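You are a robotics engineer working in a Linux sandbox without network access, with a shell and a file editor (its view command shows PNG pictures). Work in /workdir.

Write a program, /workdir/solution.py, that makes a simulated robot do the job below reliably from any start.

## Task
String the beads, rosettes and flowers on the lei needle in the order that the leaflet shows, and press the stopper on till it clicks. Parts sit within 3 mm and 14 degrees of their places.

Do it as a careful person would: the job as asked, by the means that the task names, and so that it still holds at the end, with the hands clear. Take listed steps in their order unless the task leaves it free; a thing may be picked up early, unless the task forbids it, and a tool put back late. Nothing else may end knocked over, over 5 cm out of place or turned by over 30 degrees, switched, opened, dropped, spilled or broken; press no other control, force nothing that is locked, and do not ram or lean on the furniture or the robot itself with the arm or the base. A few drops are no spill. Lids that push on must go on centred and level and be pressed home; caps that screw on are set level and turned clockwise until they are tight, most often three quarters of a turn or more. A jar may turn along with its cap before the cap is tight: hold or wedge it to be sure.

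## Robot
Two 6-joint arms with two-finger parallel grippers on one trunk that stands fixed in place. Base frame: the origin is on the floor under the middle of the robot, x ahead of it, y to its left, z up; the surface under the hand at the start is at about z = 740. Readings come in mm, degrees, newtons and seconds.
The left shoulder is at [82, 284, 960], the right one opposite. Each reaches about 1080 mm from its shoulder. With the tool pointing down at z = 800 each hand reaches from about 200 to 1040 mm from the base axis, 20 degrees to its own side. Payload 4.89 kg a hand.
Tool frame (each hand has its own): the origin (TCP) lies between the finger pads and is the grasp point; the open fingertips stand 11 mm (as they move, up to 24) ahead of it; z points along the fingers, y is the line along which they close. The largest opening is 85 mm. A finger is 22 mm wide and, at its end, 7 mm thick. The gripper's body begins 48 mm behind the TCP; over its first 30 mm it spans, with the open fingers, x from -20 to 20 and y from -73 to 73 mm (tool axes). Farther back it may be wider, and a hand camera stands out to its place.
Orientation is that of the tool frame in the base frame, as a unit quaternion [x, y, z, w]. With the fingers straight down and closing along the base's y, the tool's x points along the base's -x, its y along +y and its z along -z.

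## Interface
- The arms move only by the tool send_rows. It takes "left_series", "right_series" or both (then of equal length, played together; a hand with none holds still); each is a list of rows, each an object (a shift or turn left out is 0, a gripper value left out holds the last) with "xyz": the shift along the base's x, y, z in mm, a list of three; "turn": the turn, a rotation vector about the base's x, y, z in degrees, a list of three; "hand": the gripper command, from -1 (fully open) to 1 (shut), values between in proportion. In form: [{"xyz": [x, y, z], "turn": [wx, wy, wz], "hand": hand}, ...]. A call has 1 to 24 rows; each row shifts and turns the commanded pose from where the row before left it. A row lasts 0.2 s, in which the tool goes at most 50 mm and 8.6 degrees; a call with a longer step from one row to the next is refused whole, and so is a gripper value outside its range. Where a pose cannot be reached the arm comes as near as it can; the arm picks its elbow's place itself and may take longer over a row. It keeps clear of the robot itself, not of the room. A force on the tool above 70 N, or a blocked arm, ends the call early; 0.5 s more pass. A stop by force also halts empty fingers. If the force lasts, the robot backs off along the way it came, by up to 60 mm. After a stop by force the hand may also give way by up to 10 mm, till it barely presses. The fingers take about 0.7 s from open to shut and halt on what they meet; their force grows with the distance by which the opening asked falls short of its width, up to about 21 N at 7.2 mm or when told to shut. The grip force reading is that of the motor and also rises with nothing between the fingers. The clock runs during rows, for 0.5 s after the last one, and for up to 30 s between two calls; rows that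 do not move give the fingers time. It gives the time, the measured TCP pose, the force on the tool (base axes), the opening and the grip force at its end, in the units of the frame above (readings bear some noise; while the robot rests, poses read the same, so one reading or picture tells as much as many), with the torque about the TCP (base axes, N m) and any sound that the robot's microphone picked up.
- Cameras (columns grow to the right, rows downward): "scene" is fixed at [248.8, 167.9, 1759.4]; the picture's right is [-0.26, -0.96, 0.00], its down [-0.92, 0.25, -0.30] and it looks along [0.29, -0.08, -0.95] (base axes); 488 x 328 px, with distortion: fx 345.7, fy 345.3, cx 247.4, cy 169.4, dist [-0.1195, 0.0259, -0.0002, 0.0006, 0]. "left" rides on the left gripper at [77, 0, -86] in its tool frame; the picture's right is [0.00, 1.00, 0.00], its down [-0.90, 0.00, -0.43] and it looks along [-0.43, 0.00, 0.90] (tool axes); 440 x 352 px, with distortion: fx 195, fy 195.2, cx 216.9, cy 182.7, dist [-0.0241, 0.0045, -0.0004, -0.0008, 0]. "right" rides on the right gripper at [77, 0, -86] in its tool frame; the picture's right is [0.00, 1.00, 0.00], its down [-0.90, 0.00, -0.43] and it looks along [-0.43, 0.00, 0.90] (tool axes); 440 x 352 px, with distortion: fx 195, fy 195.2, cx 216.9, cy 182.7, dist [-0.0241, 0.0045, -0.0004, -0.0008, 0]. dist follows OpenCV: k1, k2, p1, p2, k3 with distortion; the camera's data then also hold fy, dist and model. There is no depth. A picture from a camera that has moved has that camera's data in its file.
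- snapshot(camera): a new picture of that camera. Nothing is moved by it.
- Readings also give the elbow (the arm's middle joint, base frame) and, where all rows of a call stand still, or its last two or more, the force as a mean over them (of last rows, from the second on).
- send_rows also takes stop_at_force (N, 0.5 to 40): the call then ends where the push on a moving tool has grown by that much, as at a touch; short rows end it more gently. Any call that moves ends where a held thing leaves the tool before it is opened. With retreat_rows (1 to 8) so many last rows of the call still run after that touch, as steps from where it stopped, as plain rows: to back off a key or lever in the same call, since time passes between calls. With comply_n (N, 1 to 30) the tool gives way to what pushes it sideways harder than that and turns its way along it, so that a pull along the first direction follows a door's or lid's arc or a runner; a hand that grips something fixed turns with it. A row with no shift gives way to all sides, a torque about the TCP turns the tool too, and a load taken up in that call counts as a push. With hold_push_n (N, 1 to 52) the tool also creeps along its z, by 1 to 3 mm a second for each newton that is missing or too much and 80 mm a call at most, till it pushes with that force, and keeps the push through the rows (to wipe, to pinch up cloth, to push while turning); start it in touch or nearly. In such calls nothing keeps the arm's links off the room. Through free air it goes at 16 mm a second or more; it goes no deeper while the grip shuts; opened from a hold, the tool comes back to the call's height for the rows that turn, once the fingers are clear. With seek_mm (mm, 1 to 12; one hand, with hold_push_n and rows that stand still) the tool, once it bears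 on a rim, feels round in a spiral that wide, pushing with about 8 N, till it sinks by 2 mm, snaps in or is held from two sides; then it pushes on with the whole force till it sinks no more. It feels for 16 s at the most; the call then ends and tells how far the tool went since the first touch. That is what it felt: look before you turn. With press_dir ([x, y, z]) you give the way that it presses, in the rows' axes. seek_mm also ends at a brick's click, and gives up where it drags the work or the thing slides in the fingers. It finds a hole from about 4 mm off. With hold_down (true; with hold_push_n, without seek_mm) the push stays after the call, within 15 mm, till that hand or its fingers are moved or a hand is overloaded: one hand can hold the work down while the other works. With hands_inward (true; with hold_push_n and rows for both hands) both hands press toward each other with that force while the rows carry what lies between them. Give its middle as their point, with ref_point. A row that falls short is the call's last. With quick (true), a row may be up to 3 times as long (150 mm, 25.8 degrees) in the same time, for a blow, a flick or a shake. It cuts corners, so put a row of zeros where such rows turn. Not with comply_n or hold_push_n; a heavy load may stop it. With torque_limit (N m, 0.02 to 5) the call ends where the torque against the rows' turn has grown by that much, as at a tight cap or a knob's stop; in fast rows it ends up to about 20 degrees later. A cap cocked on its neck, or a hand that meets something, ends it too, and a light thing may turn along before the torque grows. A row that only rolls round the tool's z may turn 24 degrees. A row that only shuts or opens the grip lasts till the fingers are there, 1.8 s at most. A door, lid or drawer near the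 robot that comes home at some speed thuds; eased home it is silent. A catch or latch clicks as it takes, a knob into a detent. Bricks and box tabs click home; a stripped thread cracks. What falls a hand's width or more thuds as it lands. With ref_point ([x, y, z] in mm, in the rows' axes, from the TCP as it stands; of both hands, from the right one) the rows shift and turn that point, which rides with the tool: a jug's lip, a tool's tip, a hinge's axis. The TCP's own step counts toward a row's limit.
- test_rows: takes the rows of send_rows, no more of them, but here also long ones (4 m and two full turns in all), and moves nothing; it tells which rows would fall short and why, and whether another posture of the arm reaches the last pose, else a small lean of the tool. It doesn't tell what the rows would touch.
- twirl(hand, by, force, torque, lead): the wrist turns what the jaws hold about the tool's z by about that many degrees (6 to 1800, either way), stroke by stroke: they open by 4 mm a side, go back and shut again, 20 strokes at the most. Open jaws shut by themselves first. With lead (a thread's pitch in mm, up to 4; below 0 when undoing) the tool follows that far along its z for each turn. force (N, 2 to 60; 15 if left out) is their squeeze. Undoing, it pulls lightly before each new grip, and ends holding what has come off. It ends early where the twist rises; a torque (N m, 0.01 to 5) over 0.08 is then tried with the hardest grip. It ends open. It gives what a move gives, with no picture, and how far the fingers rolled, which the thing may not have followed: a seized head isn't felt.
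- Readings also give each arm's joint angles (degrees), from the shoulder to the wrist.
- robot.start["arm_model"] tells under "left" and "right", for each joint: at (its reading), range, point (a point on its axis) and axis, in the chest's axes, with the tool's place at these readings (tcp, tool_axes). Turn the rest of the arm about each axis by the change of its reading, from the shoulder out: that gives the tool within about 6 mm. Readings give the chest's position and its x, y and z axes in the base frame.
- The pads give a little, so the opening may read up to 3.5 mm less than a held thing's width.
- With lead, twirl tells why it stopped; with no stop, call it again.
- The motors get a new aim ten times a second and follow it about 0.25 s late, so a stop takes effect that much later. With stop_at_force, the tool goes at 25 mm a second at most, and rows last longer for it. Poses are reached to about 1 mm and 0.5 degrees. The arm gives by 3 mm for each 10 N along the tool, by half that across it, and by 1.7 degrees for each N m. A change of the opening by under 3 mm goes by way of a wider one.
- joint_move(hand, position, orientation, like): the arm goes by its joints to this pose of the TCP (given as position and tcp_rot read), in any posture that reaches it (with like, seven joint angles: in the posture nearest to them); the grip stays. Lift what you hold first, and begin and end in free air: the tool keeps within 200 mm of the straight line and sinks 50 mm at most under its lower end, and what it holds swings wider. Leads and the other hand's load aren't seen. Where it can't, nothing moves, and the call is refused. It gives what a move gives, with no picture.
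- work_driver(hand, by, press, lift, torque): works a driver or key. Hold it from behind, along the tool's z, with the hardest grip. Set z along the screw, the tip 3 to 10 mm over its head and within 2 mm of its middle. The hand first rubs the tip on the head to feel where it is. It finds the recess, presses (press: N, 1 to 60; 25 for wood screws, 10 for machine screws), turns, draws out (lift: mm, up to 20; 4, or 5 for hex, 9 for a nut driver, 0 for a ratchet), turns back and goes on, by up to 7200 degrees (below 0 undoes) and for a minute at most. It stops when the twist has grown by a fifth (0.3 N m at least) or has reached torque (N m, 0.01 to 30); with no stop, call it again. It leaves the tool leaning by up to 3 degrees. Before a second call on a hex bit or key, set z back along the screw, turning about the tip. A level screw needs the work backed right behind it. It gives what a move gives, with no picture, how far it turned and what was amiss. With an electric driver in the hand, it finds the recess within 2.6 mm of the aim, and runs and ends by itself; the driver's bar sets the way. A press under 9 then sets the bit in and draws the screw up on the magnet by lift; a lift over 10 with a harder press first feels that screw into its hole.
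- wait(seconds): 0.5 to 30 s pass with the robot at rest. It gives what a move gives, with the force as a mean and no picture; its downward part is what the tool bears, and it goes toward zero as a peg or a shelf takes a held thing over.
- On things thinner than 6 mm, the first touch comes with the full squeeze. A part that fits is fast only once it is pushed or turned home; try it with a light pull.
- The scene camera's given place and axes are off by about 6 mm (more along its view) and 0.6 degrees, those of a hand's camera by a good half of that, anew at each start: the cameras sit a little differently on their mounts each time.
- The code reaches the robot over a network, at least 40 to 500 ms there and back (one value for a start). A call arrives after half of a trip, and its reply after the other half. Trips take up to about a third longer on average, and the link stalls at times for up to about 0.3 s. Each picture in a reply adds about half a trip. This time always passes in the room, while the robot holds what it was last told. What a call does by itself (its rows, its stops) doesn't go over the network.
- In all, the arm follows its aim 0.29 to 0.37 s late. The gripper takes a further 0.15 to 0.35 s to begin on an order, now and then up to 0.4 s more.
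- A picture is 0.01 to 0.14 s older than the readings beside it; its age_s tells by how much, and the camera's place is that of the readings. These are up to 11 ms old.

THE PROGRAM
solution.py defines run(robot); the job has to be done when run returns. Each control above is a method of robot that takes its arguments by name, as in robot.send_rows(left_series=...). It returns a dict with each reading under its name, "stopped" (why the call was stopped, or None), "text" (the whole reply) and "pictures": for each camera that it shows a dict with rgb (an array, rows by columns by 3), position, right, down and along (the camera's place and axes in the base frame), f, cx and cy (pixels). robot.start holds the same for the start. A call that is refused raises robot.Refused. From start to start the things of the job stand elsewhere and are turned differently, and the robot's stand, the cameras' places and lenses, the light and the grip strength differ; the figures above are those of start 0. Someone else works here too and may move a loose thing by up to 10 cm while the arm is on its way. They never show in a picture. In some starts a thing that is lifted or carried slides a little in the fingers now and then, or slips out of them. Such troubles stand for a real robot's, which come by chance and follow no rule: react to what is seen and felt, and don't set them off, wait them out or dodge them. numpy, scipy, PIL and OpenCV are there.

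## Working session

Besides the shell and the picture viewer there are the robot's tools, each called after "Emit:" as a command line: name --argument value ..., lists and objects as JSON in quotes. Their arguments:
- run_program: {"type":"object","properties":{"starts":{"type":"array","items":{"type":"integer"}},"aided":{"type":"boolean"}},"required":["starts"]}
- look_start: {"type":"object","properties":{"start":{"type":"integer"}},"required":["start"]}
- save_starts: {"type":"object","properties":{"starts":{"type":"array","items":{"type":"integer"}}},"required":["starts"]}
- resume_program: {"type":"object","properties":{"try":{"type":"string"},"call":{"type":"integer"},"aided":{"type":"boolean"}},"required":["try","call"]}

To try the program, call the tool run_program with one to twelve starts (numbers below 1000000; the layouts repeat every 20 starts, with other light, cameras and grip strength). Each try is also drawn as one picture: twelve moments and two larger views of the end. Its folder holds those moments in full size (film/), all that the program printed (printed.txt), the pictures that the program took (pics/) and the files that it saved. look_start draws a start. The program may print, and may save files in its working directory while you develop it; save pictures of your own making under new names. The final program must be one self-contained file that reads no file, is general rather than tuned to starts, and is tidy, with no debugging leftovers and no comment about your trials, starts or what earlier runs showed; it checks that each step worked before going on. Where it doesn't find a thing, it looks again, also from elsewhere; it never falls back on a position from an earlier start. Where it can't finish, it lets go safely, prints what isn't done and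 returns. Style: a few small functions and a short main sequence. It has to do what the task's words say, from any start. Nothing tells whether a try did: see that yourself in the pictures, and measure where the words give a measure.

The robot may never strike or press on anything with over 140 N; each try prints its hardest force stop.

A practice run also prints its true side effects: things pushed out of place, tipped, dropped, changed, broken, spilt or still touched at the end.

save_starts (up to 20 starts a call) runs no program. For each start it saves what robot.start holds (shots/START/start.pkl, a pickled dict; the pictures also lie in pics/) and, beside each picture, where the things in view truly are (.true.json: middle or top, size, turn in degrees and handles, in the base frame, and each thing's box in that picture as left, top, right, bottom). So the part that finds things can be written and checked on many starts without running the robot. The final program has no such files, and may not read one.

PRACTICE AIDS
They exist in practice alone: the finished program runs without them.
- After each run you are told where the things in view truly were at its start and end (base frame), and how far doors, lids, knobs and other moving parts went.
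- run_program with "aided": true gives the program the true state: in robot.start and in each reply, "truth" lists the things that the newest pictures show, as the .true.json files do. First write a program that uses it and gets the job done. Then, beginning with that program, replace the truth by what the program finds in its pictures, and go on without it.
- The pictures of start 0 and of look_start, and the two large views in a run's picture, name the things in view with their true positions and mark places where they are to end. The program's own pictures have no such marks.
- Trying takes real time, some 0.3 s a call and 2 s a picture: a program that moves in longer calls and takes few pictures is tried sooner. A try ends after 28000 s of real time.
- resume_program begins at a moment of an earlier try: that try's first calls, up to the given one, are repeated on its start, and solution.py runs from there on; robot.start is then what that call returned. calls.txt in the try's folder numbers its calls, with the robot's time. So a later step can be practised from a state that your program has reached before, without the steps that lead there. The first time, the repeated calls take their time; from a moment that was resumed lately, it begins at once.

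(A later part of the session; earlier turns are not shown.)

```bash
cd /workdir && ls && wc -l dev/*.py && cat build.sh
```

```text
build.sh
dev
lib0.py
pics
runs
shots
solution.py
start0
tmp
  545 dev/act.py
  164 dev/base.py
   70 dev/cal.py
   50 dev/collect.py
   62 dev/debug.py
  890 dev/lib.py
  181 dev/see.py
 1962 total
#!/bin/sh
cd /workdir; cat dev/base.py dev/see.py > dev/lib.py
[ -f dev/act.py ] && cat dev/act.py >> dev/lib.py
[ "$1" = lib ] || cat dev/lib.py $1 > solution.py
```

```bash
cd /workdir && cat dev/base.py
```

```text
"""Strings a lei strand: beads, rosettes and flowers onto an upright needle, then the stopper.

Lengths are in mm and angles in degrees, in the base frame unless a name says otherwise.
"""
from dataclasses import dataclass, field
from itertools import product

import cv2
import numpy as np
from scipy.optimize import least_squares
from scipy.spatial.transform import Rotation

UP = np.array([0.0, 0.0, 1.0])
CAMERA = np.array([77.0, 0.0, -86.0])  # the hand camera in the tool frame
RANDOM = np.random.default_rng(0)


class Trouble(Exception):
    """A step could not be done."""


# ---------------------------------------------------------------- geometry

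def unit(v):
    return v / np.maximum(np.linalg.norm(v, axis=-1, keepdims=True), 1e-9)


def heading(angle):
    """Level unit vectors at these angles from the base's x."""
    angle = np.radians(angle)
    return np.stack([np.cos(angle), np.sin(angle), np.zeros_like(angle)], -1)


def wrap(angle, period=360.0):
    return (angle + period / 2) % period - period / 2


def at_height(point, z):
    return np.array([point[0], point[1], z], float)


def about_z(angle):
    return Rotation.from_euler("z", angle, degrees=True)


def attitude(yaw, pitch=0.0):
    """Fingers down with the camera behind them; pitch swings the fingertips forward."""
    return Rotation.from_euler("ZY", [yaw, 180.0 - pitch], degrees=True)


def grid(centre, half_x, half_y, step):
    """A level grid of points; rows run along x and columns along y."""
    x, y = np.meshgrid(np.arange(-half_x, half_x + step / 2, step),
                       np.arange(-half_y, half_y + step / 2, step), indexing="ij")
    return np.stack([x, y, np.zeros_like(x)], -1) + centre


def fingertip(width):
    """How far the fingertips stand ahead of the TCP at this opening."""
    return np.sqrt(57.0 ** 2 - (width / 2 - 5.2) ** 2) - 33.0


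# ---------------------------------------------------------------- pictures

class View:
    """A picture with its camera; mount is the correction (shift, turn) in the camera's axes."""

    def __init__(self, picture, mount=np.zeros(6), width=None, cast=np.zeros(2)):
        self.picture, self.cast, self.maps = picture, cast, {}
        self.matrix = np.array([[picture["f"], 0, picture["cx"] - 0.5],
                                [0, picture["fy"], picture["cy"] - 0.5], [0, 0, 1]])
        self.dist = np.array(picture["dist"], float)
        colour = np.log(picture["rgb"].astype(np.float32) + 12)
        self.light, self.hue = colour.mean(2), colour[..., ::2] - colour[..., 1:2]
        self.unhidden = self.beside_gripper(width)
        self.remount(mount)

    def remount(self, mount):
        axes = Rotation.from_matrix(np.array([self.picture[k] for k in ("right", "down", "along")]).T)
        self.eye = self.picture["position"] + axes.apply(mount[:3])
        self.axes = (axes * Rotation.from_rotvec(mount[3:], degrees=True)).as_matrix()

    def project(self, points):
        local = (points - self.eye) @ self.axes
        x, y = np.moveaxis(local[..., :2] / np.maximum(local[..., 2:], 1e-3), -1, 0)
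        k1, k2, p1, p2, k3 = self.dist
        r = np.minimum(x * x + y * y, 3.0)
        gain = 1 + r * (k1 + r * (k2 + r * k3))
        bent = np.stack([x * gain + 2 * p1 * x * y + p2 * (r + 2 * x * x),
                         y * gain + 2 * p2 * x * y + p1 * (r + 2 * y * y)], -1)
        return bent * np.diag(self.matrix)[:2] + self.matrix[:2, 2]

    def rays(self, pixels):
        flat = cv2.undistortPoints(np.reshape(pixels, (-1, 1, 2)), self.matrix, self.dist)[:, 0]
        return unit(np.c_[flat, np.ones(len(flat))]) @ self.axes.T

    def sample(self, image, points):
        """The image's values where a two-dimensional array of points shows."""
        pixels = np.clip(self.project(points), -9, 999).astype(np.float32)
        return cv2.remap(image, pixels, None, cv2.INTER_LINEAR, borderMode=cv2.BORDER_REPLICATE)

    def beside_gripper(self, width):
        """1 where the picture shows the room, 0 where it may show the gripper."""
        mask = np.zeros(self.light.shape, np.float32)
        mask[3:-3, 3:-3] = 1
        if width is not None:
            gap, tip = width * 0.72 - 9, 203 + (85 - width) * -0.22
            side = np.array([(230, 262), (gap + 55, tip), (gap, tip), (gap, 290), (0, 290), (0, 360), (230, 360)])
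            for sign in (1, -1):
                cv2.fillPoly(mask, [np.int32(side * (sign, 1) + (self.matrix[0, 2], 0))], 0)
        return mask


def track_texture(views, centre):
    """Pairs of views with the pixels at which both show the same spots near the table."""
    ground, maps, pairs = grid(centre, 250, 250, 1.0), [], []
    for view in views:
        grey = view.sample(view.light, ground)
        grey = cv2.GaussianBlur(grey, (0, 0), 1) - cv2.GaussianBlur(grey, (0, 0), 8)
        usable = cv2.erode(np.uint8(view.sample(view.unhidden, ground)), np.ones((21, 21)))
        maps.append((view, np.uint8(128 + 127 * np.tanh(5 * grey)), usable))
    for i, (first, a, usable_a) in enumerate(maps):
        for second, b, usable_b in maps[:i]:
            p = cv2.goodFeaturesToTrack(a, 250, 0.01, 8, mask=usable_a & usable_b, blockSize=7)
            if p is None:
                continue
            q = cv2.calcOpticalFlowPyrLK(a, b, p, None, winSize=(17, 17))[0]
            back = cv2.calcOpticalFlowPyrLK(b, a, q, None, winSize=(17, 17))[0]
            good = (np.linalg.norm(back - p, axis=2) < 0.3) & (np.linalg.norm(q - p, axis=2) < 25)
            if good.sum() >= 10:
                p, q = (ground[0, 0] + np.c_[spots[good][:, ::-1], np.zeros(good.sum())] for spots in (p, q))
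                pairs.append((first, second, first.project(p), second.project(q)))
    return pairs


def calibrate(views, centre):
    """The camera's mount that makes the views agree, and the table's height as they show it."""
    def misses(mount):
        for view in views:
            view.remount(mount)
        out = []
        for a, b, p, q in pairs:
            u, w, base = a.rays(p), b.rays(q), unit(b.eye - a.eye)
            m, n = np.cross(base, u), np.cross(base, w)
            out.append(a.matrix[0, 0] * np.sum(m * w, 1) / np.sqrt(np.sum(m * m + n * n, 1)))
        return np.concatenate(out)

    mount = np.zeros(6)
    for softness in (1.0, 0.15):
        pairs = track_texture(views, centre)
        if len(pairs) < 6:
            raise Trouble("the views show too little to calibrate a hand camera")
        mount = least_squares(misses, mount, loss="cauchy", f_scale=softness).x
    if np.median(np.abs(misses(mount))) > 0.4:
        raise Trouble("a hand camera's views do not agree")
    heights = []
    for a, b, p, q in pairs:
        u, w = a.rays(p), b.rays(q)
        n = np.cross(u, w)
        heights.extend(a.eye[2] + u[:, 2] * np.sum(np.cross(b.eye - a.eye, w) * n, 1) / np.sum(n * n, 1))
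    levels = np.arange(-6, 6, 0.1) + centre[2]
    support = [np.sum(np.exp(-((np.array(heights) - z) / 0.7) ** 2)
                      + np.exp(-((np.array(heights) - z - 10.0) / 0.7) ** 2)) for z in levels]
    return mount, levels[np.argmax(support)]
```

```bash
cd /workdir && cat dev/see.py
```

```text
# ---------------------------------------------------------------- the things of the job

def circle(radius, count=24):
    return radius * heading(np.arange(count) * 360.0 / count)


def rectangle(half_x, half_y):
    corners = np.array([(1, -1, 0), (1, 1, 0), (-1, 1, 0), (-1, -1, 0)]) * (half_x, half_y, 0)
    return np.concatenate([np.linspace(a, b, 12, endpoint=False) for a, b in zip(corners, np.roll(corners, -1, 0))])


def flower_outline():
    half = np.array([(6.2, 6.2, 0), (9, 8.1, 0), (12, 8.6, 0), (15, 7.7, 0), (18, 5.2, 0), (21.5, 0, 0)])
    petal = np.vstack([half * (1, -1, 1), half[-2:0:-1]])
    return np.vstack([about_z(angle).apply(petal) for angle in (0, 90, 180, 270)])


@dataclass(frozen=True, eq=False)
class Kind:
    """What a thing looks like: a plate with an outline, or a round body with a profile."""
    name: str
    hue: tuple  # log(red / green) and log(blue / green), beside the grey boards
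    radius: float  # of the patch that has this hue
    height: float
    outline: np.ndarray = None
    profile: np.ndarray = None  # (radius, height) pairs
    width: float = 0.0  # in the grip
    pale: float = 0.0  # how much being brighter than its ground tells
    bore: bool = True

    @property
    def extent(self):
        return max(self.width * 0.68, self.radius)


BEAD = np.array([(np.sqrt(81 - z * z), z) for z in np.linspace(-7, 7, 15)])
GLASS = Kind("glass bead", (-0.42, -0.06), 8, 14, profile=BEAD, width=17.2)
PEARL = Kind("pearl bead", (0.05, -0.10), 8, 14, profile=BEAD, width=17.2, pale=0.3)
STOPPER = Kind("stopper", (0.20, -1.15), 8, 20, width=16.2, bore=False,
               profile=np.array([(8, -10), (8, 2.5), (7.1, 6.3), (5.1, 10)]))
ROSETTE = Kind("rosette", (0.07, 0.70), 7, 6, circle(7.4), width=41.2)
PURPLE = Kind("purple flower", (0.45, 0.49), 17, 5, flower_outline(), width=32.6)
BLUE = Kind("blue flower", (-0.32, 0.17), 17, 5, flower_outline(), width=32.6)
PINK = Kind("pink flower", (0.52, 0.15), 17, 5, flower_outline(), width=32.6)
PEG = Kind("peg", (0.16, -0.28), 6, 6)
DISC = Kind("needle stand", (-0.39, -0.09), 42, 10, circle(42, 72), bore=False)
MAT = Kind("mat", (-0.48, -0.27), 60, 0, rectangle(125, 60), bore=False)
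FELT = Kind("board", (0.0, 0.0), 120, 0, rectangle(122, 124), bore=False)
PAPER = Kind("leaflet", (-0.05, 0.05), 30, 0, rectangle(155, 210), bore=False)


@dataclass(eq=False)
class Thing:
    kind: Kind
    centre: np.ndarray
    turn: Rotation = field(default_factory=Rotation.identity)
    score: float = 0.0

    @property
    def axis(self):
        return self.turn.apply(UP)

    @property
    def yaw(self):
        x, y, _ = self.turn.apply((1, 0, 0))
        return np.degrees(np.arctan2(y, x))


def likeness(view, kind):
    """A picture that is the brighter, the more a pixel looks like this kind of thing."""
    if kind not in view.maps:
        hue = np.array(kind.hue)
        eased = np.eye(2) - np.outer(unit(hue), hue) / (0.25 + np.linalg.norm(hue))  # gloss and shade dull a hue
        unlike = np.linalg.norm((view.hue - view.cast - hue) @ eased, axis=2)
        view.maps[kind] = np.float32(kind.pale * view.light - unlike)
    return view.maps[kind]


def median_over(views, ground, picture_of):
    """The median of what the views show at these points; NaN where none shows them."""
    stack = np.array([picture_of(view) for view in views])
    stack[np.array([view.sample(view.unhidden, ground) < 0.99 for view in views])] = np.nan
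    stack.sort(axis=0)
    middle = np.maximum(np.isfinite(stack).sum(0) - 1, 0) // 2
    return np.take_along_axis(stack, middle[None], 0)[0]


def spots(views, kind, ground):
    """Places on the ground grid where a patch of this kind's hue and size stands out, best first."""
    step = ground[1, 0, 0] - ground[0, 0, 0]
    size, margin = kind.radius / step, 0.8 * min(kind.radius, 11) / step

    def on_ring(picture, radius):
        smooth = cv2.GaussianBlur(picture, (0, 0), 0.4 * margin)
        return np.array([np.roll(smooth, shift, (0, 1)) for shift in np.int32(np.round(circle(radius, 8)[:, :2]))])

    def standing_out(view):
        like, hue = view.sample(likeness(view, kind), ground), view.sample(view.hue, ground)
        lead = on_ring(like, size - margin).mean(0) - np.sort(on_ring(like, size + margin), 0)[-3:].mean(0)
        off = np.linalg.norm(on_ring(hue, size - margin).mean(0) - np.float32(view.cast + kind.hue), axis=2)
        return lead * np.exp(-(off / (0.1 + 0.3 * np.linalg.norm(kind.hue))) ** 2)

    score = np.nan_to_num(median_over(views, ground, standing_out))
    peaks = (score >= cv2.dilate(score, np.ones((int(3 * size) | 1,) * 2))) & (score > 0.01)
    return [Thing(kind, ground[i, j].copy(), score=score[i, j])
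            for i, j in sorted(np.argwhere(peaks), key=lambda at: -score[tuple(at)])]


def silhouette(kind, centres, turns, eye):
    """Points, outward normals and weights along the edge seen from the eye, for many poses."""
    axes, centres = turns[:, None, :, 2], centres[:, None]
    if kind.outline is not None:
        side = np.roll(kind.outline, -1, 0) - kind.outline
        points = centres + (kind.outline + side / 2) @ turns.transpose(0, 2, 1)
        normals = unit(np.cross(side, UP)) @ turns.transpose(0, 2, 1)
        near = np.sign(np.sum(normals * (eye - points), 2, keepdims=True))
        return points - near * axes * kind.height / 2, normals, np.linalg.norm(side, axis=1)[None]
    sight = unit(centres.mean((0, 1)) - eye)
    across = unit(np.cross(sight, (0, 1, 0.01)))
    ways = circle(1.0, 20)[:, :2] @ np.array([across, np.cross(sight, across)])
    along = np.sum(ways * axes, 2, keepdims=True)
    radius, height = kind.profile.T
    outermost = np.argmax(radius * np.sqrt(np.maximum(1 - along ** 2, 0)) + height * along, 2)[..., None]
    corners = centres + radius[outermost] * unit(ways - along * axes) + height[outermost] * axes
    side = np.roll(corners, -1, 1) - corners
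    normals = np.tile(unit(ways + np.roll(ways, -1, 0)), (2, 1))
    weights = np.tile(np.linalg.norm(np.cross(side, sight), axis=2), 2)
    return np.concatenate([corners + 0.25 * side, corners + 0.75 * side], 1), normals, weights


def contrast(view, picture, inner, outer, soft):
    step = view.sample(picture, inner) - view.sample(picture, outer)
    return step / (np.abs(step) + soft)


def agreement(view, kind, centres, turns, reach):
    """How well each pose explains the view: by its edge, its dark bore and a rosette's blue loops."""
    points, normals, weights = silhouette(kind, centres, turns, view.eye)
    edge = contrast(view, likeness(view, kind), points - reach * normals, points + reach * normals, 0.08)
    score = np.sum(edge * weights, 1) / np.sum(weights, 1)
    place = lambda local: centres[:, None] + local @ turns.transpose(0, 2, 1)
    if kind.bore:
        facing = np.sum(turns[:, :, 2] * unit(view.eye - centres), 1)
        mouth = np.sign(facing)[:, None, None] * turns[:, None, :, 2] * (kind.height / 2 - 0.5)
        dark = contrast(view, view.light, place(circle(4.0, 10)) + mouth, place(circle(1.3, 10)) + mouth, 0.25)
        score += 0.6 * np.clip(2 * np.abs(facing) - 0.4, 0, 1) * (dark.mean(1) - 0.15)
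    if kind is ROSETTE:
        loop = np.array([(17, 3.8, 0), (22, 3.5, 0), (26, 0, 0), (22, -3.5, 0), (17, -3.8, 0)])
        loops = np.vstack([about_z(angle).apply(loop) for angle in (-36, 0, 36, 144, 180, 216)])
        score += contrast(view, likeness(view, kind), place(loops), place(about_z(90).apply(loops)), 0.2).mean(1)
    return score


def fit(views, guess, shift, turn, finest=0.7):
    """The pose that best explains the views, sought within about this shift and turn of the guess."""
    centres, turns = guess.centre[None], Rotation.concatenate([guess.turn])
    for scale in 0.72 ** np.arange(15):
        parents = RANDOM.integers(len(centres), size=500 if scale > 0.5 else 200)
        noise = RANDOM.normal(size=(2, len(parents), 3)) * scale * 0.6
        centres = centres[parents] + noise[0] * shift
        turns = Rotation.from_rotvec(noise[1] * turn, degrees=True) * turns[parents]
        reach = np.clip(0.7 * scale * np.max(shift), finest, 0.5 * guess.kind.radius)
        scores = np.array([agreement(view, guess.kind, centres, turns.as_matrix(), reach) for view in views])
        best = np.argsort(-scores.sum(0))[:len(parents) // 10]
        centres, turns = centres[best], turns[best]
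    return Thing(guess.kind, centres[0], turns[0], scores[:, best[0]])


def needle_line(views, foot, low, high):
    """Where, near the foot, the views show a thin upright shaft between these heights."""
    nearby, offsets, total = grid(foot, 2.5, 2.5, 0.05).reshape(-1, 3), np.arange(-70, 71) / 10, 0
    for view in views:
        aside = unit(np.cross(UP, foot - view.eye))
        points = np.linspace(at_height(foot, low), at_height(foot, high), 30)[:, None] + offsets[:, None] * aside
        strip = view.sample(np.dstack([view.hue, 0.5 * view.light]), points)
        ridge = np.sum((strip[:, 26:-26] - strip[:, :-52]) * (strip[:, 26:-26] - strip[:, 52:]), 2)
        ridge = (ridge / (np.abs(ridge) + 0.03)).mean(0)
        total = total + np.interp((nearby - foot) @ aside, offsets[26:-26], cv2.blur(ridge, (1, 11))[:, 0])
    return nearby[np.argmax(total - 0.01 * np.sum((nearby - foot) ** 2, 1))]
```

```bash
cd /workdir && cat dev/act.py
```

```text
# ---------------------------------------------------------------- arms

def hand_boxes(width, held=None):
    """Boxes (low corner, high corner) in the tool frame that enclose the hand and what it holds."""
    tip, half = fingertip(width), width / 2
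    boxes = [[(-11, -half - 7.5, tip - 12), (11, half + 7.5, tip)],
             [(-11, -half - 15, tip - 36), (11, half + 15, tip - 12)],
             [(-20, -min(half + 34, 75), -40), (20, min(half + 34, 75), tip - 36)],
             [(-21, -74, -80), (21, 74, -35)],
             [(-45, -60, -170), (45, 60, -78)],
             [(-65, -65, -310), (65, 65, -170)],
             [(30, -24, -140), (112, 24, -70)]]
    if held:
        size = np.array([held.kind.extent, held.kind.extent, held.kind.height / 2])
        boxes.append([held.centre - size, held.centre + size])
    return np.array(boxes)


def gaps(points, boxes):
    """The distance of each point from the nearest box; below 0 inside it."""
    beyond = np.maximum(boxes[:, :1] - points, points - boxes[:, 1:])
    return np.min(np.linalg.norm(np.maximum(beyond, 0), axis=2) + np.minimum(beyond.max(2), 0), axis=0)


def pose_with(local, at, yaw, pitch=0.0):
    """The pose (x, y, z, yaw, pitch) that puts this point of the tool frame at that place."""
    return np.r_[at - attitude(yaw, pitch).apply(local), yaw, pitch]


def shifted(pose, by):
    return pose + np.r_[by, 0, 0]


class Arm:
    """One arm: its readings, the pose that it was last told, its camera and what it holds."""

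    def __init__(self, robot, name):
        self.robot, self.name, self.side = robot, name, 1 if name == "left" else -1
        self.base = np.array([60.0, 420.0 * self.side, 960.0])
        self.reply, self.mount, self.cast = robot.start, np.zeros(6), np.array([0.0, 0.05])
        self.aim, self.opening, self.held = self.pose, 85.0, None

    @property
    def position(self):
        return np.array(self.reply[f"{self.name}_position"], float)

    @property
    def turn(self):
        return Rotation.from_quat(self.reply[f"{self.name}_tcp_rot"])

    @property
    def width(self):
        return self.reply[f"{self.name}_grip_width"]

    @property
    def pose(self):
        _, across, fingers = self.turn.as_matrix().T
        yaw = np.degrees(np.arctan2(-across[0], across[1]))
        return np.r_[self.position, yaw, np.degrees(np.arctan2(fingers @ heading(yaw), -fingers[2]))]

    def reach_left(self, pose):
        """How much farther the arm could stretch or fold in this pose."""
        fingers = attitude(*pose[3:]).apply(UP)
        wrist = pose[:3] - 242 * fingers - self.base
        link = 100 * unit(np.array([-fingers[2], fingers[:2] @ unit(wrist[:2])]))
        span = np.hypot(np.sqrt(max(wrist[:2] @ wrist[:2] - 131 ** 2, 0)) - link[0], wrist[2] - link[1])
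        return min(814 - span, span - 140)

    def rows_to(self, pose, step=45.0):
        change = pose - self.aim
        count = int(np.ceil(max(np.linalg.norm(change[:3]) / step, np.linalg.norm(change[3:]) / 8.4, 0.1)))
        turns = [attitude(*between[3:]) for between in np.linspace(self.aim, pose, count + 1)]
        self.aim = pose
        return [{"xyz": (change[:3] / count).tolist(), "turn": (after * before.inv()).as_rotvec(degrees=True).tolist()}
                for before, after in zip(turns, turns[1:])]

    def hand_row(self, opening):
        self.opening = opening
        return {"hand": 1 - 2 * opening / 85}

    def send(self, rows, **options):
        """Plays the rows; False if the arm was stopped or fell short."""
        for first in range(0, len(rows), 24):
            self.reply = self.robot.send_rows(**{f"{self.name}_series": rows[first:first + 24]}, **options)
            if cut_short(self.reply):
                self.aim = self.pose
                return False
        return True

    def move(self, pose, step=45.0, **options):
        return self.send(self.rows_to(pose, step) + [{}], **options)

    def grip(self, opening):
        self.send([self.hand_row(opening), {}])

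    def trim(self, within):
        """Takes out what the readings still show of a miss."""
        for _ in range(4):
            miss, twist = self.aim[:3] - self.position, (attitude(*self.aim[3:]) * self.turn.inv()).as_rotvec(degrees=True)
            if np.linalg.norm(miss[:2]) < within and abs(miss[2]) < 1 and np.linalg.norm(twist) < 1:
                return
            self.send([{"xyz": np.clip(miss, -20, 20).tolist(), "turn": np.clip(twist, -4, 4).tolist()}, {}])

    def look(self):
        return View(self.robot.snapshot(camera=self.name)["pictures"][self.name], self.mount, self.width, self.cast)

    def to_base(self, thing):
        return Thing(thing.kind, self.position + self.turn.apply(thing.centre), self.turn * thing.turn)

    def to_tool(self, thing):
        return Thing(thing.kind, self.turn.inv().apply(thing.centre - self.position), self.turn.inv() * thing.turn)


def cut_short(reply):
    return bool(reply["stopped"]) or "out of reach" in reply["text"]


def move_both(arms, poses):
    """Moves both arms at once with open hands."""
    series = [arm.rows_to(pose) for arm, pose in zip(arms, poses)]
    count = max(map(len, series)) + 1
    for arm, rows in zip(arms, series):
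        rows[0].update(arm.hand_row(85.0))
        rows += [{}] * (count - len(rows))
    for first in range(0, count, 24):
        reply = arms[0].robot.send_rows(left_series=series[0][first:first + 24], right_series=series[1][first:first + 24])
        arms[0].reply = arms[1].reply = reply
        if cut_short(reply):
            for arm in arms:
                arm.aim = arm.pose
            return


# ---------------------------------------------------------------- the bench

STRAND = [(GLASS, 0), (ROSETTE, -90), (PURPLE, -90), (PEARL, 0), (ROSETTE, -45), (BLUE, -45),
          (GLASS, 0), (ROSETTE, 0), (PINK, 0), (PEARL, 0), (ROSETTE, 45), (PURPLE, 45),
          (GLASS, 0), (STOPPER, 0)]  # from the bottom up, each with the yaw that the leaflet gives it
COLLAR, TIP = 29.0, 156.0  # the needle's free length begins and ends so far above the table
HIGH_LOOKS = [(10, 170, 280, 0, 25), (60, 170, 210, 0, 0), (70, 330, 210, 0, -5),
              (-50, 330, 210, 20, -25), (-70, 200, 220, 0, -15)]  # poses of the left hand from the mat
LOW_LOOKS = [(-10, 230, 130, -50, -20), (-40, 290, 140, -85, 10), (-40, 250, 150, -20, 20), (-30, 200, 130, 60, 0)]
LATTICE = np.array(list(product((0, 0.5, 1), repeat=3)))


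class Bench:
    """The table as the hand cameras show it, and the ways across it."""

    def __init__(self, robot):
        self.arms = [Arm(robot, "left"), Arm(robot, "right")]
        self.table, self.strung = 740.0, []
        self.middle = self.stand = None
        self.plates, self.loose = [], []

    @property
    def stack_top(self):
        return self.table + COLLAR + sum(kind.height for kind in self.strung)

    def look_with_both(self, poses, origin):
        """Each arm's views from these poses, mirrored for the right one."""
        views = [[], []]
        for pose in poses:
            move_both(self.arms, [shifted(np.multiply(pose, (1, arm.side, 1, arm.side, 1)), origin) for arm in self.arms])
            for arm, own in zip(self.arms, views):
                own.append(arm.look())
        return views

    def find_mat(self):
        ground = grid(np.array([700.0, 0.0, self.table]), 400, 500, 5)
        for pose in ((520, 200, 310, 0, 0), (440, 330, 380, 0, 10), (600, 150, 330, 0, -10)):
            views = sum(self.look_with_both([pose], self.table * UP), [])
            green = np.any([(view.sample(view.hue, ground)[..., 0] < -0.25) & (view.sample(view.unhidden, ground) > 0.99)
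                            for view in views], axis=0)
            cover = cv2.blur(np.float32(green), (25, 51))
            if cover.max() > 0.55:
                return ground[cover > 0.95 * cover.max()].mean(0)
        raise Trouble("the needle stand's mat is not in sight")

    def calibrate(self):
        """Finds the kit, then each camera's mount and colour cast, and the table's height."""
        self.middle, levels = self.find_mat(), []
        views = self.look_with_both(LOW_LOOKS + HIGH_LOOKS, self.middle)
        for arm, own in zip(self.arms, views):
            felt = grid(self.middle + (0, 203 * arm.side, 10), 100, 100, 5)
            arm.mount, level = calibrate(own, at_height(felt.mean((0, 1)), self.table))
            arm.cast = np.nanmedian(median_over(own, felt, lambda view: view.sample(view.hue, felt)), (0, 1))
            levels.append(level)
            for view in own:
                view.cast = arm.cast
        self.table = self.middle[2] = np.mean(levels)
        self.take_stock(views)

    def survey(self):
        for arm in self.arms:
            self.park(arm)
        self.take_stock(self.look_with_both(HIGH_LOOKS, self.middle))

    def take_stock(self, views):
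        """Places the stand, the mat, the boards, the leaflet and the parts that are still loose."""
        views, high = views[0] + views[1], views[0][-5:] + views[1][-5:]
        discs = spots(views, DISC, grid(self.middle + 14 * UP, 160, 300, 4))
        if not discs:
            raise Trouble("the needle stand is not in sight")
        self.stand = fit(high, Thing(DISC, at_height(discs[0].centre, self.table + 11)), (8, 8, 0), (0, 0, 0))
        leaning = Thing(PAPER, self.middle + (252, 0, 134), Rotation.from_euler("y", -60, degrees=True))
        self.plates = [(fit(high, leaning, (30, 150, 0), (0, 0, 8), 2), (158, 216, 3)),
                       (fit(high, Thing(MAT, self.middle + 3 * UP), (30, 20, 0), (0, 0, 8), 2), (125, 60, 0))]
        self.plates += [(fit(high, Thing(FELT, self.middle + (0, 203 * side, 10)), (50, 50, 0), (0, 0, 10), 2), (126.5, 128.5, 0))
                        for side in (1, -1)]
        self.loose = []
        for kind in dict.fromkeys([kind for kind, _ in STRAND] + [PEG]):
            lift = 12 if kind.outline is None else 20
            found = [thing for thing in spots(views, kind, grid(self.middle + lift * UP, 300, 520, 2)) if self.plausible(thing)]
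            self.loose += found[:14 if kind is PEG else self.missing(kind)]

    def missing(self, kind):
        return [kind for kind, _ in STRAND[len(self.strung):]].count(kind)

    def plausible(self, thing):
        """Whether a spot is clear enough, and neither a print on the leaflet nor on the needle."""
        leaflet = self.plates[0][0]
        _, along, out = leaflet.turn.apply(at_height(thing.centre, self.table) - leaflet.centre, inverse=True)
        printed = out < 2 and abs(along) < 215 - 0.6 * out
        return thing.score > (0.04 if thing.kind is PEG else 0.02) and not printed and np.linalg.norm((thing.centre - self.stand.centre)[:2]) > 25

    def obstacles(self):
        """Balls (x, y, z, radius) that stand for the needle, its stand and load, and the loose things."""
        foot = at_height(self.stand.centre, self.table)
        balls = [(*foot + z * UP, 7) for z in np.arange(20, TIP + 1, 4)]
        balls += [(*foot + point + 14 * UP, 4) for point in np.vstack([circle(39.5, 36), circle(22, 12)])]
        balls += [(*at_height(foot + point, z), 5) for point in circle(25, 16)
                  for z in np.arange(self.stack_top, self.table + COLLAR + 14, -9)]
        balls += [(*thing.centre - (thing.kind is PEG) * 4 * UP, thing.kind.extent) for thing in self.loose]
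        return np.array(balls + [(*point, 0) for plate, _ in self.plates for point in plate.centre + plate.turn.apply(plate.kind.outline)])

    def room(self, arm, opening):
        """A function that tells how far a pose is from touching anything and from the end of the arm's reach."""
        boxes, balls = hand_boxes(opening, arm.held), self.obstacles()
        skin = (boxes[:, :1] + LATTICE * (boxes[:, 1:] - boxes[:, :1])).reshape(-1, 3)

        def room_at(pose):
            turn = attitude(*pose[3:]).as_matrix()
            points = pose[:3] + skin @ turn.T
            free = [arm.reach_left(pose), points[:, 2].min() - self.table,
                    np.min(gaps((balls[:, :3] - pose[:3]) @ turn, boxes) - balls[:, 3])]
            for plate, (x, y, z) in self.plates:
                slab = np.array([[(-x, -y, -80), (x, y, z)]])
                free.append(gaps((points - plate.centre) @ plate.turn.as_matrix(), slab).min())
            return min(free)
        return room_at

    def go(self, arm, goal, opening=None):
        """Takes the hand to the goal by the lowest way that is free."""
        opening = arm.opening if opening is None else opening
        room, start = self.room(arm, max(opening, arm.width)), arm.aim
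        ends = [(end[:3], room(end)) for end in (start, goal)]

        def lifted(pose, height, back):
            return shifted(pose, max(height - pose[2], 0) * UP + back * unit(at_height(arm.base - pose[:3], 0)))

        def shortfall(route):
            poses = np.vstack([np.linspace(a, b, 2 + int(np.linalg.norm(b - a) / 12)) for a, b in zip([start] + route, route)])
            return max(min([10] + [free + 0.15 * np.linalg.norm(pose[:3] - end) for end, free in ends]) - room(pose) for pose in poses)

        routes = [[goal]] + [[lifted(start, self.table + height, back), lifted(goal, self.table + height, back), goal]
                             for height in (100, 205, 250) for back in (0, 30, 70)]
        route = next((route for route in routes if shortfall(route) < 1), None) or min(routes, key=shortfall)
        rows = [row for pose in route for row in arm.rows_to(pose, 30.0 if arm.held else 45.0) + [{}]]
        rows[0].update(arm.hand_row(opening))
        if not arm.send(rows):
            raise Trouble(f"the {arm.name} hand was held up on its way")

    def park(self, arm):
        goal = np.array([self.middle[0] - 110, 400 * arm.side, self.table + 230, 0, 0])
        if np.linalg.norm(goal - arm.aim) > 20:
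            self.go(arm, goal)

    def arm_for(self, thing):
        """The arm that best reaches both the thing and the needle; the other one makes way."""
        poses = [np.r_[thing.centre + 40 * UP, 0, 0], np.r_[at_height(self.stand.centre, self.table + 200), 0, 0]]
        other, arm = sorted(self.arms, key=lambda arm: min(arm.reach_left(poses[1]), 20) - np.linalg.norm(poses[0][:3] - arm.base))
        self.park(other)
        return arm


# ---------------------------------------------------------------- fetching a part

def tilt(kind, axis):
    """The angle by which a part with this axis is off standing; a bead stands on either end."""
    return np.degrees(np.arccos(np.clip(axis[..., 2] if kind is STOPPER else np.abs(axis[..., 2]), -1, 1)))


def viewpoint(room, point, yaw, behind, aside):
    """The free pose that looks at the point most nearly from this place, and how far it had to give way."""
    for way, back, rise in sorted((2 * back + rise, back, rise) for back in (0, 20, 45, 80) for rise in range(0, 170, 12)):
        eye = point + (132 + rise) * UP - (behind + back) * heading(yaw) + aside * heading(yaw + 90)
        if room(pose := pose_with(CAMERA, eye, yaw)) > 10:
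            break
    return pose, way


def inspect(bench, arm, guess):
    """Looks closely at a part from several sides and gives its pose."""
    room, kind, views = bench.room(arm, 85.0), guess.kind, []
    yaw = min(range(-90, 91, 30), key=lambda yaw: viewpoint(room, guess.centre, yaw, 5, 0)[1] + 0.5 * abs(yaw))
    for places in ([(60, 75), (60, -75), (5, 0)], [(-20, 100), (95, 0), (-20, -100)]):
        for behind, aside in places:
            bench.go(arm, viewpoint(room, guess.centre, yaw, behind, aside * arm.side)[0], 85.0)
            views.append(arm.look())
        part = standing = fit(views, Thing(kind, guess.centre), (6, 6, 9), (0, 0, 120 * (kind.outline is not None)))
        if kind.outline is None:
            part = max((fit(views, Thing(kind, standing.centre), (3, 3, 3), (150, 150, 150)) for _ in range(3)),
                       key=lambda part: part.score.sum())
        if standing.score.mean() > part.score.mean() - 0.035:
            part = standing
            break
    if part.score.min() < 0.25:
        raise Trouble(f"the {kind.name} is not where it was")
    return part


PITCHES = np.arange(-60, 31, 5)
PITCHED = np.array([attitude(0, pitch).as_matrix() for pitch in PITCHES])


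def righting(kind, axis):
    """The pitch at which to set down a part with this axis in the tool frame, and how badly it stands then."""
    cost = tilt(kind, PITCHED @ axis) + 0.2 * np.abs(PITCHES)
    return PITCHES[np.argmin(cost)], cost.min()


def choose_grip(bench, arm, part):
    """The handiest free pose in which to close the fingers on the part."""
    kind, room = part.kind, bench.room(arm, part.kind.width + 12)
    yaws = np.arange(-135, 136, 7.5)
    if kind.outline is not None:
        yaws = wrap(part.yaw + (np.array([0, 180]) if kind is ROSETTE else np.array([45, 135, 225, 315])))
    options = []
    for yaw, pitch in product(yaws[np.abs(yaws) < 140], (0, 12, -12, 25, -25, -40)):
        cost = 0.06 * abs(yaw) + 0.5 * abs(pitch)
        if tilt(kind, part.axis) > 1:
            cost += righting(kind, attitude(yaw, pitch).inv().apply(part.axis))[1]
        options += [(cost + 1.5 * abs(aside) + 5 * (4.5 - depth), (aside, 0, fingertip(kind.width) - depth), yaw, pitch)
                    for aside in (0, 3, -3, 6, -6) for depth in (4.5, 3, 1.5)]
    best, best_cost = None, np.inf
    for cost, local, yaw, pitch in sorted(options):
        if cost >= best_cost:
            break
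        pose = pose_with(local, part.centre, yaw, pitch)
        cost += 40 * max(1 - room(pose), 0)
        if cost < best_cost:
            cost += 10 * max(4 - room(above(pose)), 0)
        if cost < best_cost:
            best, best_cost = pose, cost
    if room(best) < -2:
        raise Trouble(f"the fingers have no room at the {kind.name}")
    return best


def above(pose, by=32.0):
    return shifted(pose, -by * attitude(*pose[3:]).apply(UP))


def pick(bench, arm, part):
    """Grips the part and lifts it."""
    kind, pose = part.kind, choose_grip(bench, arm, part)
    bench.go(arm, above(pose), kind.width + 12)
    arm.move(above(pose, 14), 10)
    arm.trim(0.8)
    again = fit([arm.look()], part, (3, 3, 0), (0, 0, 0))
    if again.score[0] < 0.25 or np.linalg.norm(again.centre - part.centre) > 3:
        raise Trouble(f"the {kind.name} has moved")
    if not arm.move(pose, 3, stop_at_force=4):
        if np.linalg.norm(arm.position - pose[:3]) > 3:
            raise Trouble(f"the fingers met something beside the {kind.name}")
        arm.move(above(arm.aim, 1))
    arm.grip(0.0)
    arm.held = arm.to_tool(part)
    arm.held.centre[1] = 0
    arm.move(shifted(arm.aim, 14 * UP), 5)
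    arm.move(shifted(above(pose), 8 * UP), 12)
    check_grip(arm)


def check_grip(arm):
    kind = arm.held.kind
    if not kind.width - 5 < arm.width < kind.width + 3:
        arm.held = arm.held if arm.width > 3 else None
        raise Trouble(f"the {kind.name} is not in the grip as it should be")


def set_down(bench, arm):
    """Stands the held part, as upright as the wrist allows, on a free place of the table."""
    held = arm.held
    pitch = righting(held.kind, held.axis)[0]
    yaw = 90 * arm.side * (pitch < -20)
    places = grid(at_height((bench.middle[0] - 215, 0.5 * bench.middle[1] + 110 * arm.side), bench.table), 30, 90, 30).reshape(-1, 3)
    room = bench.room(arm, held.kind.width + 12)
    place = max(places, key=lambda place: min(np.min(np.linalg.norm(bench.obstacles()[:, :3] - place, axis=1)), 90)
                + room(pose_with(held.centre, place + 80 * UP, yaw, pitch)))
    pose = pose_with(held.centre, place + (held.kind.height / 2 - 3) * UP, yaw, pitch)
    bench.go(arm, shifted(pose, 40 * UP))
    arm.move(shifted(pose, 15 * UP), 10)
    if not arm.move(pose, 1.2, stop_at_force=2.5):
        arm.move(shifted(arm.aim, 0.7 * UP))
    left = Thing(held.kind, at_height(arm.to_base(held).centre, bench.table + held.kind.height / 2), score=1.0)
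    arm.grip(arm.width + 12)
    arm.held = None
    arm.move(shifted(arm.aim, 45 * UP), 15)
    bench.loose.insert(0, left)


def fetch(bench, kind):
    """Gets a part of this kind into a hand, upright; one that lies is stood up first."""
    for _ in range(6):
        guess = next((thing for thing in bench.loose if thing.kind is kind), None)
        if guess is None:
            raise Trouble(f"no {kind.name} is in sight")
        arm = bench.arm_for(guess)
        part = inspect(bench, arm, guess)
        bench.loose.remove(guess)
        pick(bench, arm, part)
        if tilt(kind, part.axis) < 1:
            return arm
        set_down(bench, arm)
    raise Trouble(f"the {kind.name} does not stand up")


# ---------------------------------------------------------------- threading

POKES = [(0, 0), (0, 0), (1.5, 0), (-1.5, 0), (0, 1.5), (0, -1.5)]  # along the tool's x and y


def find_needle(bench, arm, hover):
    """Measures the needle from both sides of the pose over it."""
    yaw, views = hover[3], []
    sides = [shifted(hover, 25 * heading(yaw) + aside * heading(yaw + 90)) for aside in (45, -45)]
    for pose in sorted(sides, key=lambda pose: np.linalg.norm(pose - arm.aim)):
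        while arm.reach_left(pose) < 5:
            pose = shifted(pose, 5 * unit(arm.base - pose[:3]) * (1, 1, 0))
        bench.go(arm, pose)
        views.append(arm.look())
        check_grip(arm)
    disc = fit(views, bench.stand, (5, 5, 0), (0, 0, 0))
    if disc.score.min() < 0.1:
        raise Trouble("the needle stand is not where it was")
    bench.stand = disc
    return needle_line(views, disc.centre, max(bench.stack_top + 2, bench.table + TIP - 45), bench.table + TIP - 4)


def follow_held(arm, view):
    """Measures anew where the held part sits between the fingers."""
    check_grip(arm)
    flat = arm.held.kind.outline is not None
    seen = fit([view], arm.to_base(arm.held), (2, 2, 0), (0, 0, 8 * flat))
    arm.held = arm.to_tool(seen)


def threading_yaw(arm, yaw):
    """The tool's yaw at which the held part has the yaw it is to have."""
    kind = arm.held.kind
    if kind.outline is None:
        return 0.0
    return wrap(arm.aim[3] + yaw - arm.to_base(arm.held).yaw + 5 * arm.side, 180 if kind is ROSETTE else 90) - 5 * arm.side


def set_on_needle(bench, arm, yaw):
    """Brings the held part's hole over the tip and lowers it a little way on."""
    kind, yaw, pitch = arm.held.kind, threading_yaw(arm, yaw), arm.aim[4]

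    def over(foot, gap):
        return pose_with(arm.held.centre, at_height(foot, bench.table + TIP + kind.height / 2 + gap), yaw, pitch)

    foot = find_needle(bench, arm, over(bench.stand.centre, 14))
    bench.go(arm, over(foot, 12))
    for poke in POKES:
        follow_held(arm, arm.look())
        aim = foot + about_z(yaw).apply((*poke, 0))
        arm.move(over(aim, 4), 4)
        arm.trim(0.35)
        if arm.move(over(aim, -6), 1.0, stop_at_force=3.5):
            return
        arm.move(over(aim, 8), 5)
    raise Trouble(f"the {kind.name} does not go onto the needle")


def string(bench, arm, yaw):
    """Threads the held part, lets it down the needle and checks that it lies on the others."""
    kind = arm.held.kind
    set_on_needle(bench, arm, yaw)
    top = shifted(arm.aim, 22 * UP)
    bottom = arm.to_base(arm.held).centre[2] - kind.height / 2
    depth = min(bottom - bench.stack_top - (7 if kind.outline is not None else 2.5), 48 - kind.height / 2)
    arm.move(shifted(arm.aim, -depth * UP), 5, stop_at_force=6)
    arm.grip(arm.width + 12)
    arm.held = None
    arm.move(top, 20)
    seat = Thing(kind, at_height(bench.stand.centre, bench.stack_top + kind.height / 2), about_z(yaw))
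    seen = fit([arm.look()], seat, (1.5, 1.5, 2), (0, 0, 10))
    bench.strung.append(kind)


def press_stopper(bench, arm):
    set_on_needle(bench, arm, 0)
    top = shifted(arm.aim, 22 * UP)
    arm.move(shifted(arm.aim, -9 * UP), 0.6, stop_at_force=22)
    arm.grip(arm.width + 12)
    arm.held = None
    arm.move(top, 20)
    bench.strung.append(STOPPER)


def recover(bench):
    """Backs the hands off, sets down what they hold and looks at everything again."""
    for arm in bench.arms:
        if arm.position[2] < bench.table + 70:
            arm.move(above(arm.aim), 10)
        if arm.held:
            set_down(bench, arm)
    bench.survey()


def add_to_strand(bench, kind, yaw):
    for _ in range(6):
        try:
            arm = fetch(bench, kind)
            return press_stopper(bench, arm) if kind is STOPPER else string(bench, arm, yaw)
        except Trouble as trouble:
            print(f"Trying again: {trouble}.")
            recover(bench)
    raise Trouble(f"the {kind.name} could not be strung")


def run(robot):
    bench = Bench(robot)
    try:
        bench.calibrate()
        for kind, yaw in STRAND:
            add_to_strand(bench, kind, yaw)
    except Trouble as trouble:
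        print(f"Not done: {trouble}; {len(bench.strung)} of {len(STRAND)} parts are on the needle.")
    for arm in bench.arms:
        bench.park(arm)
```

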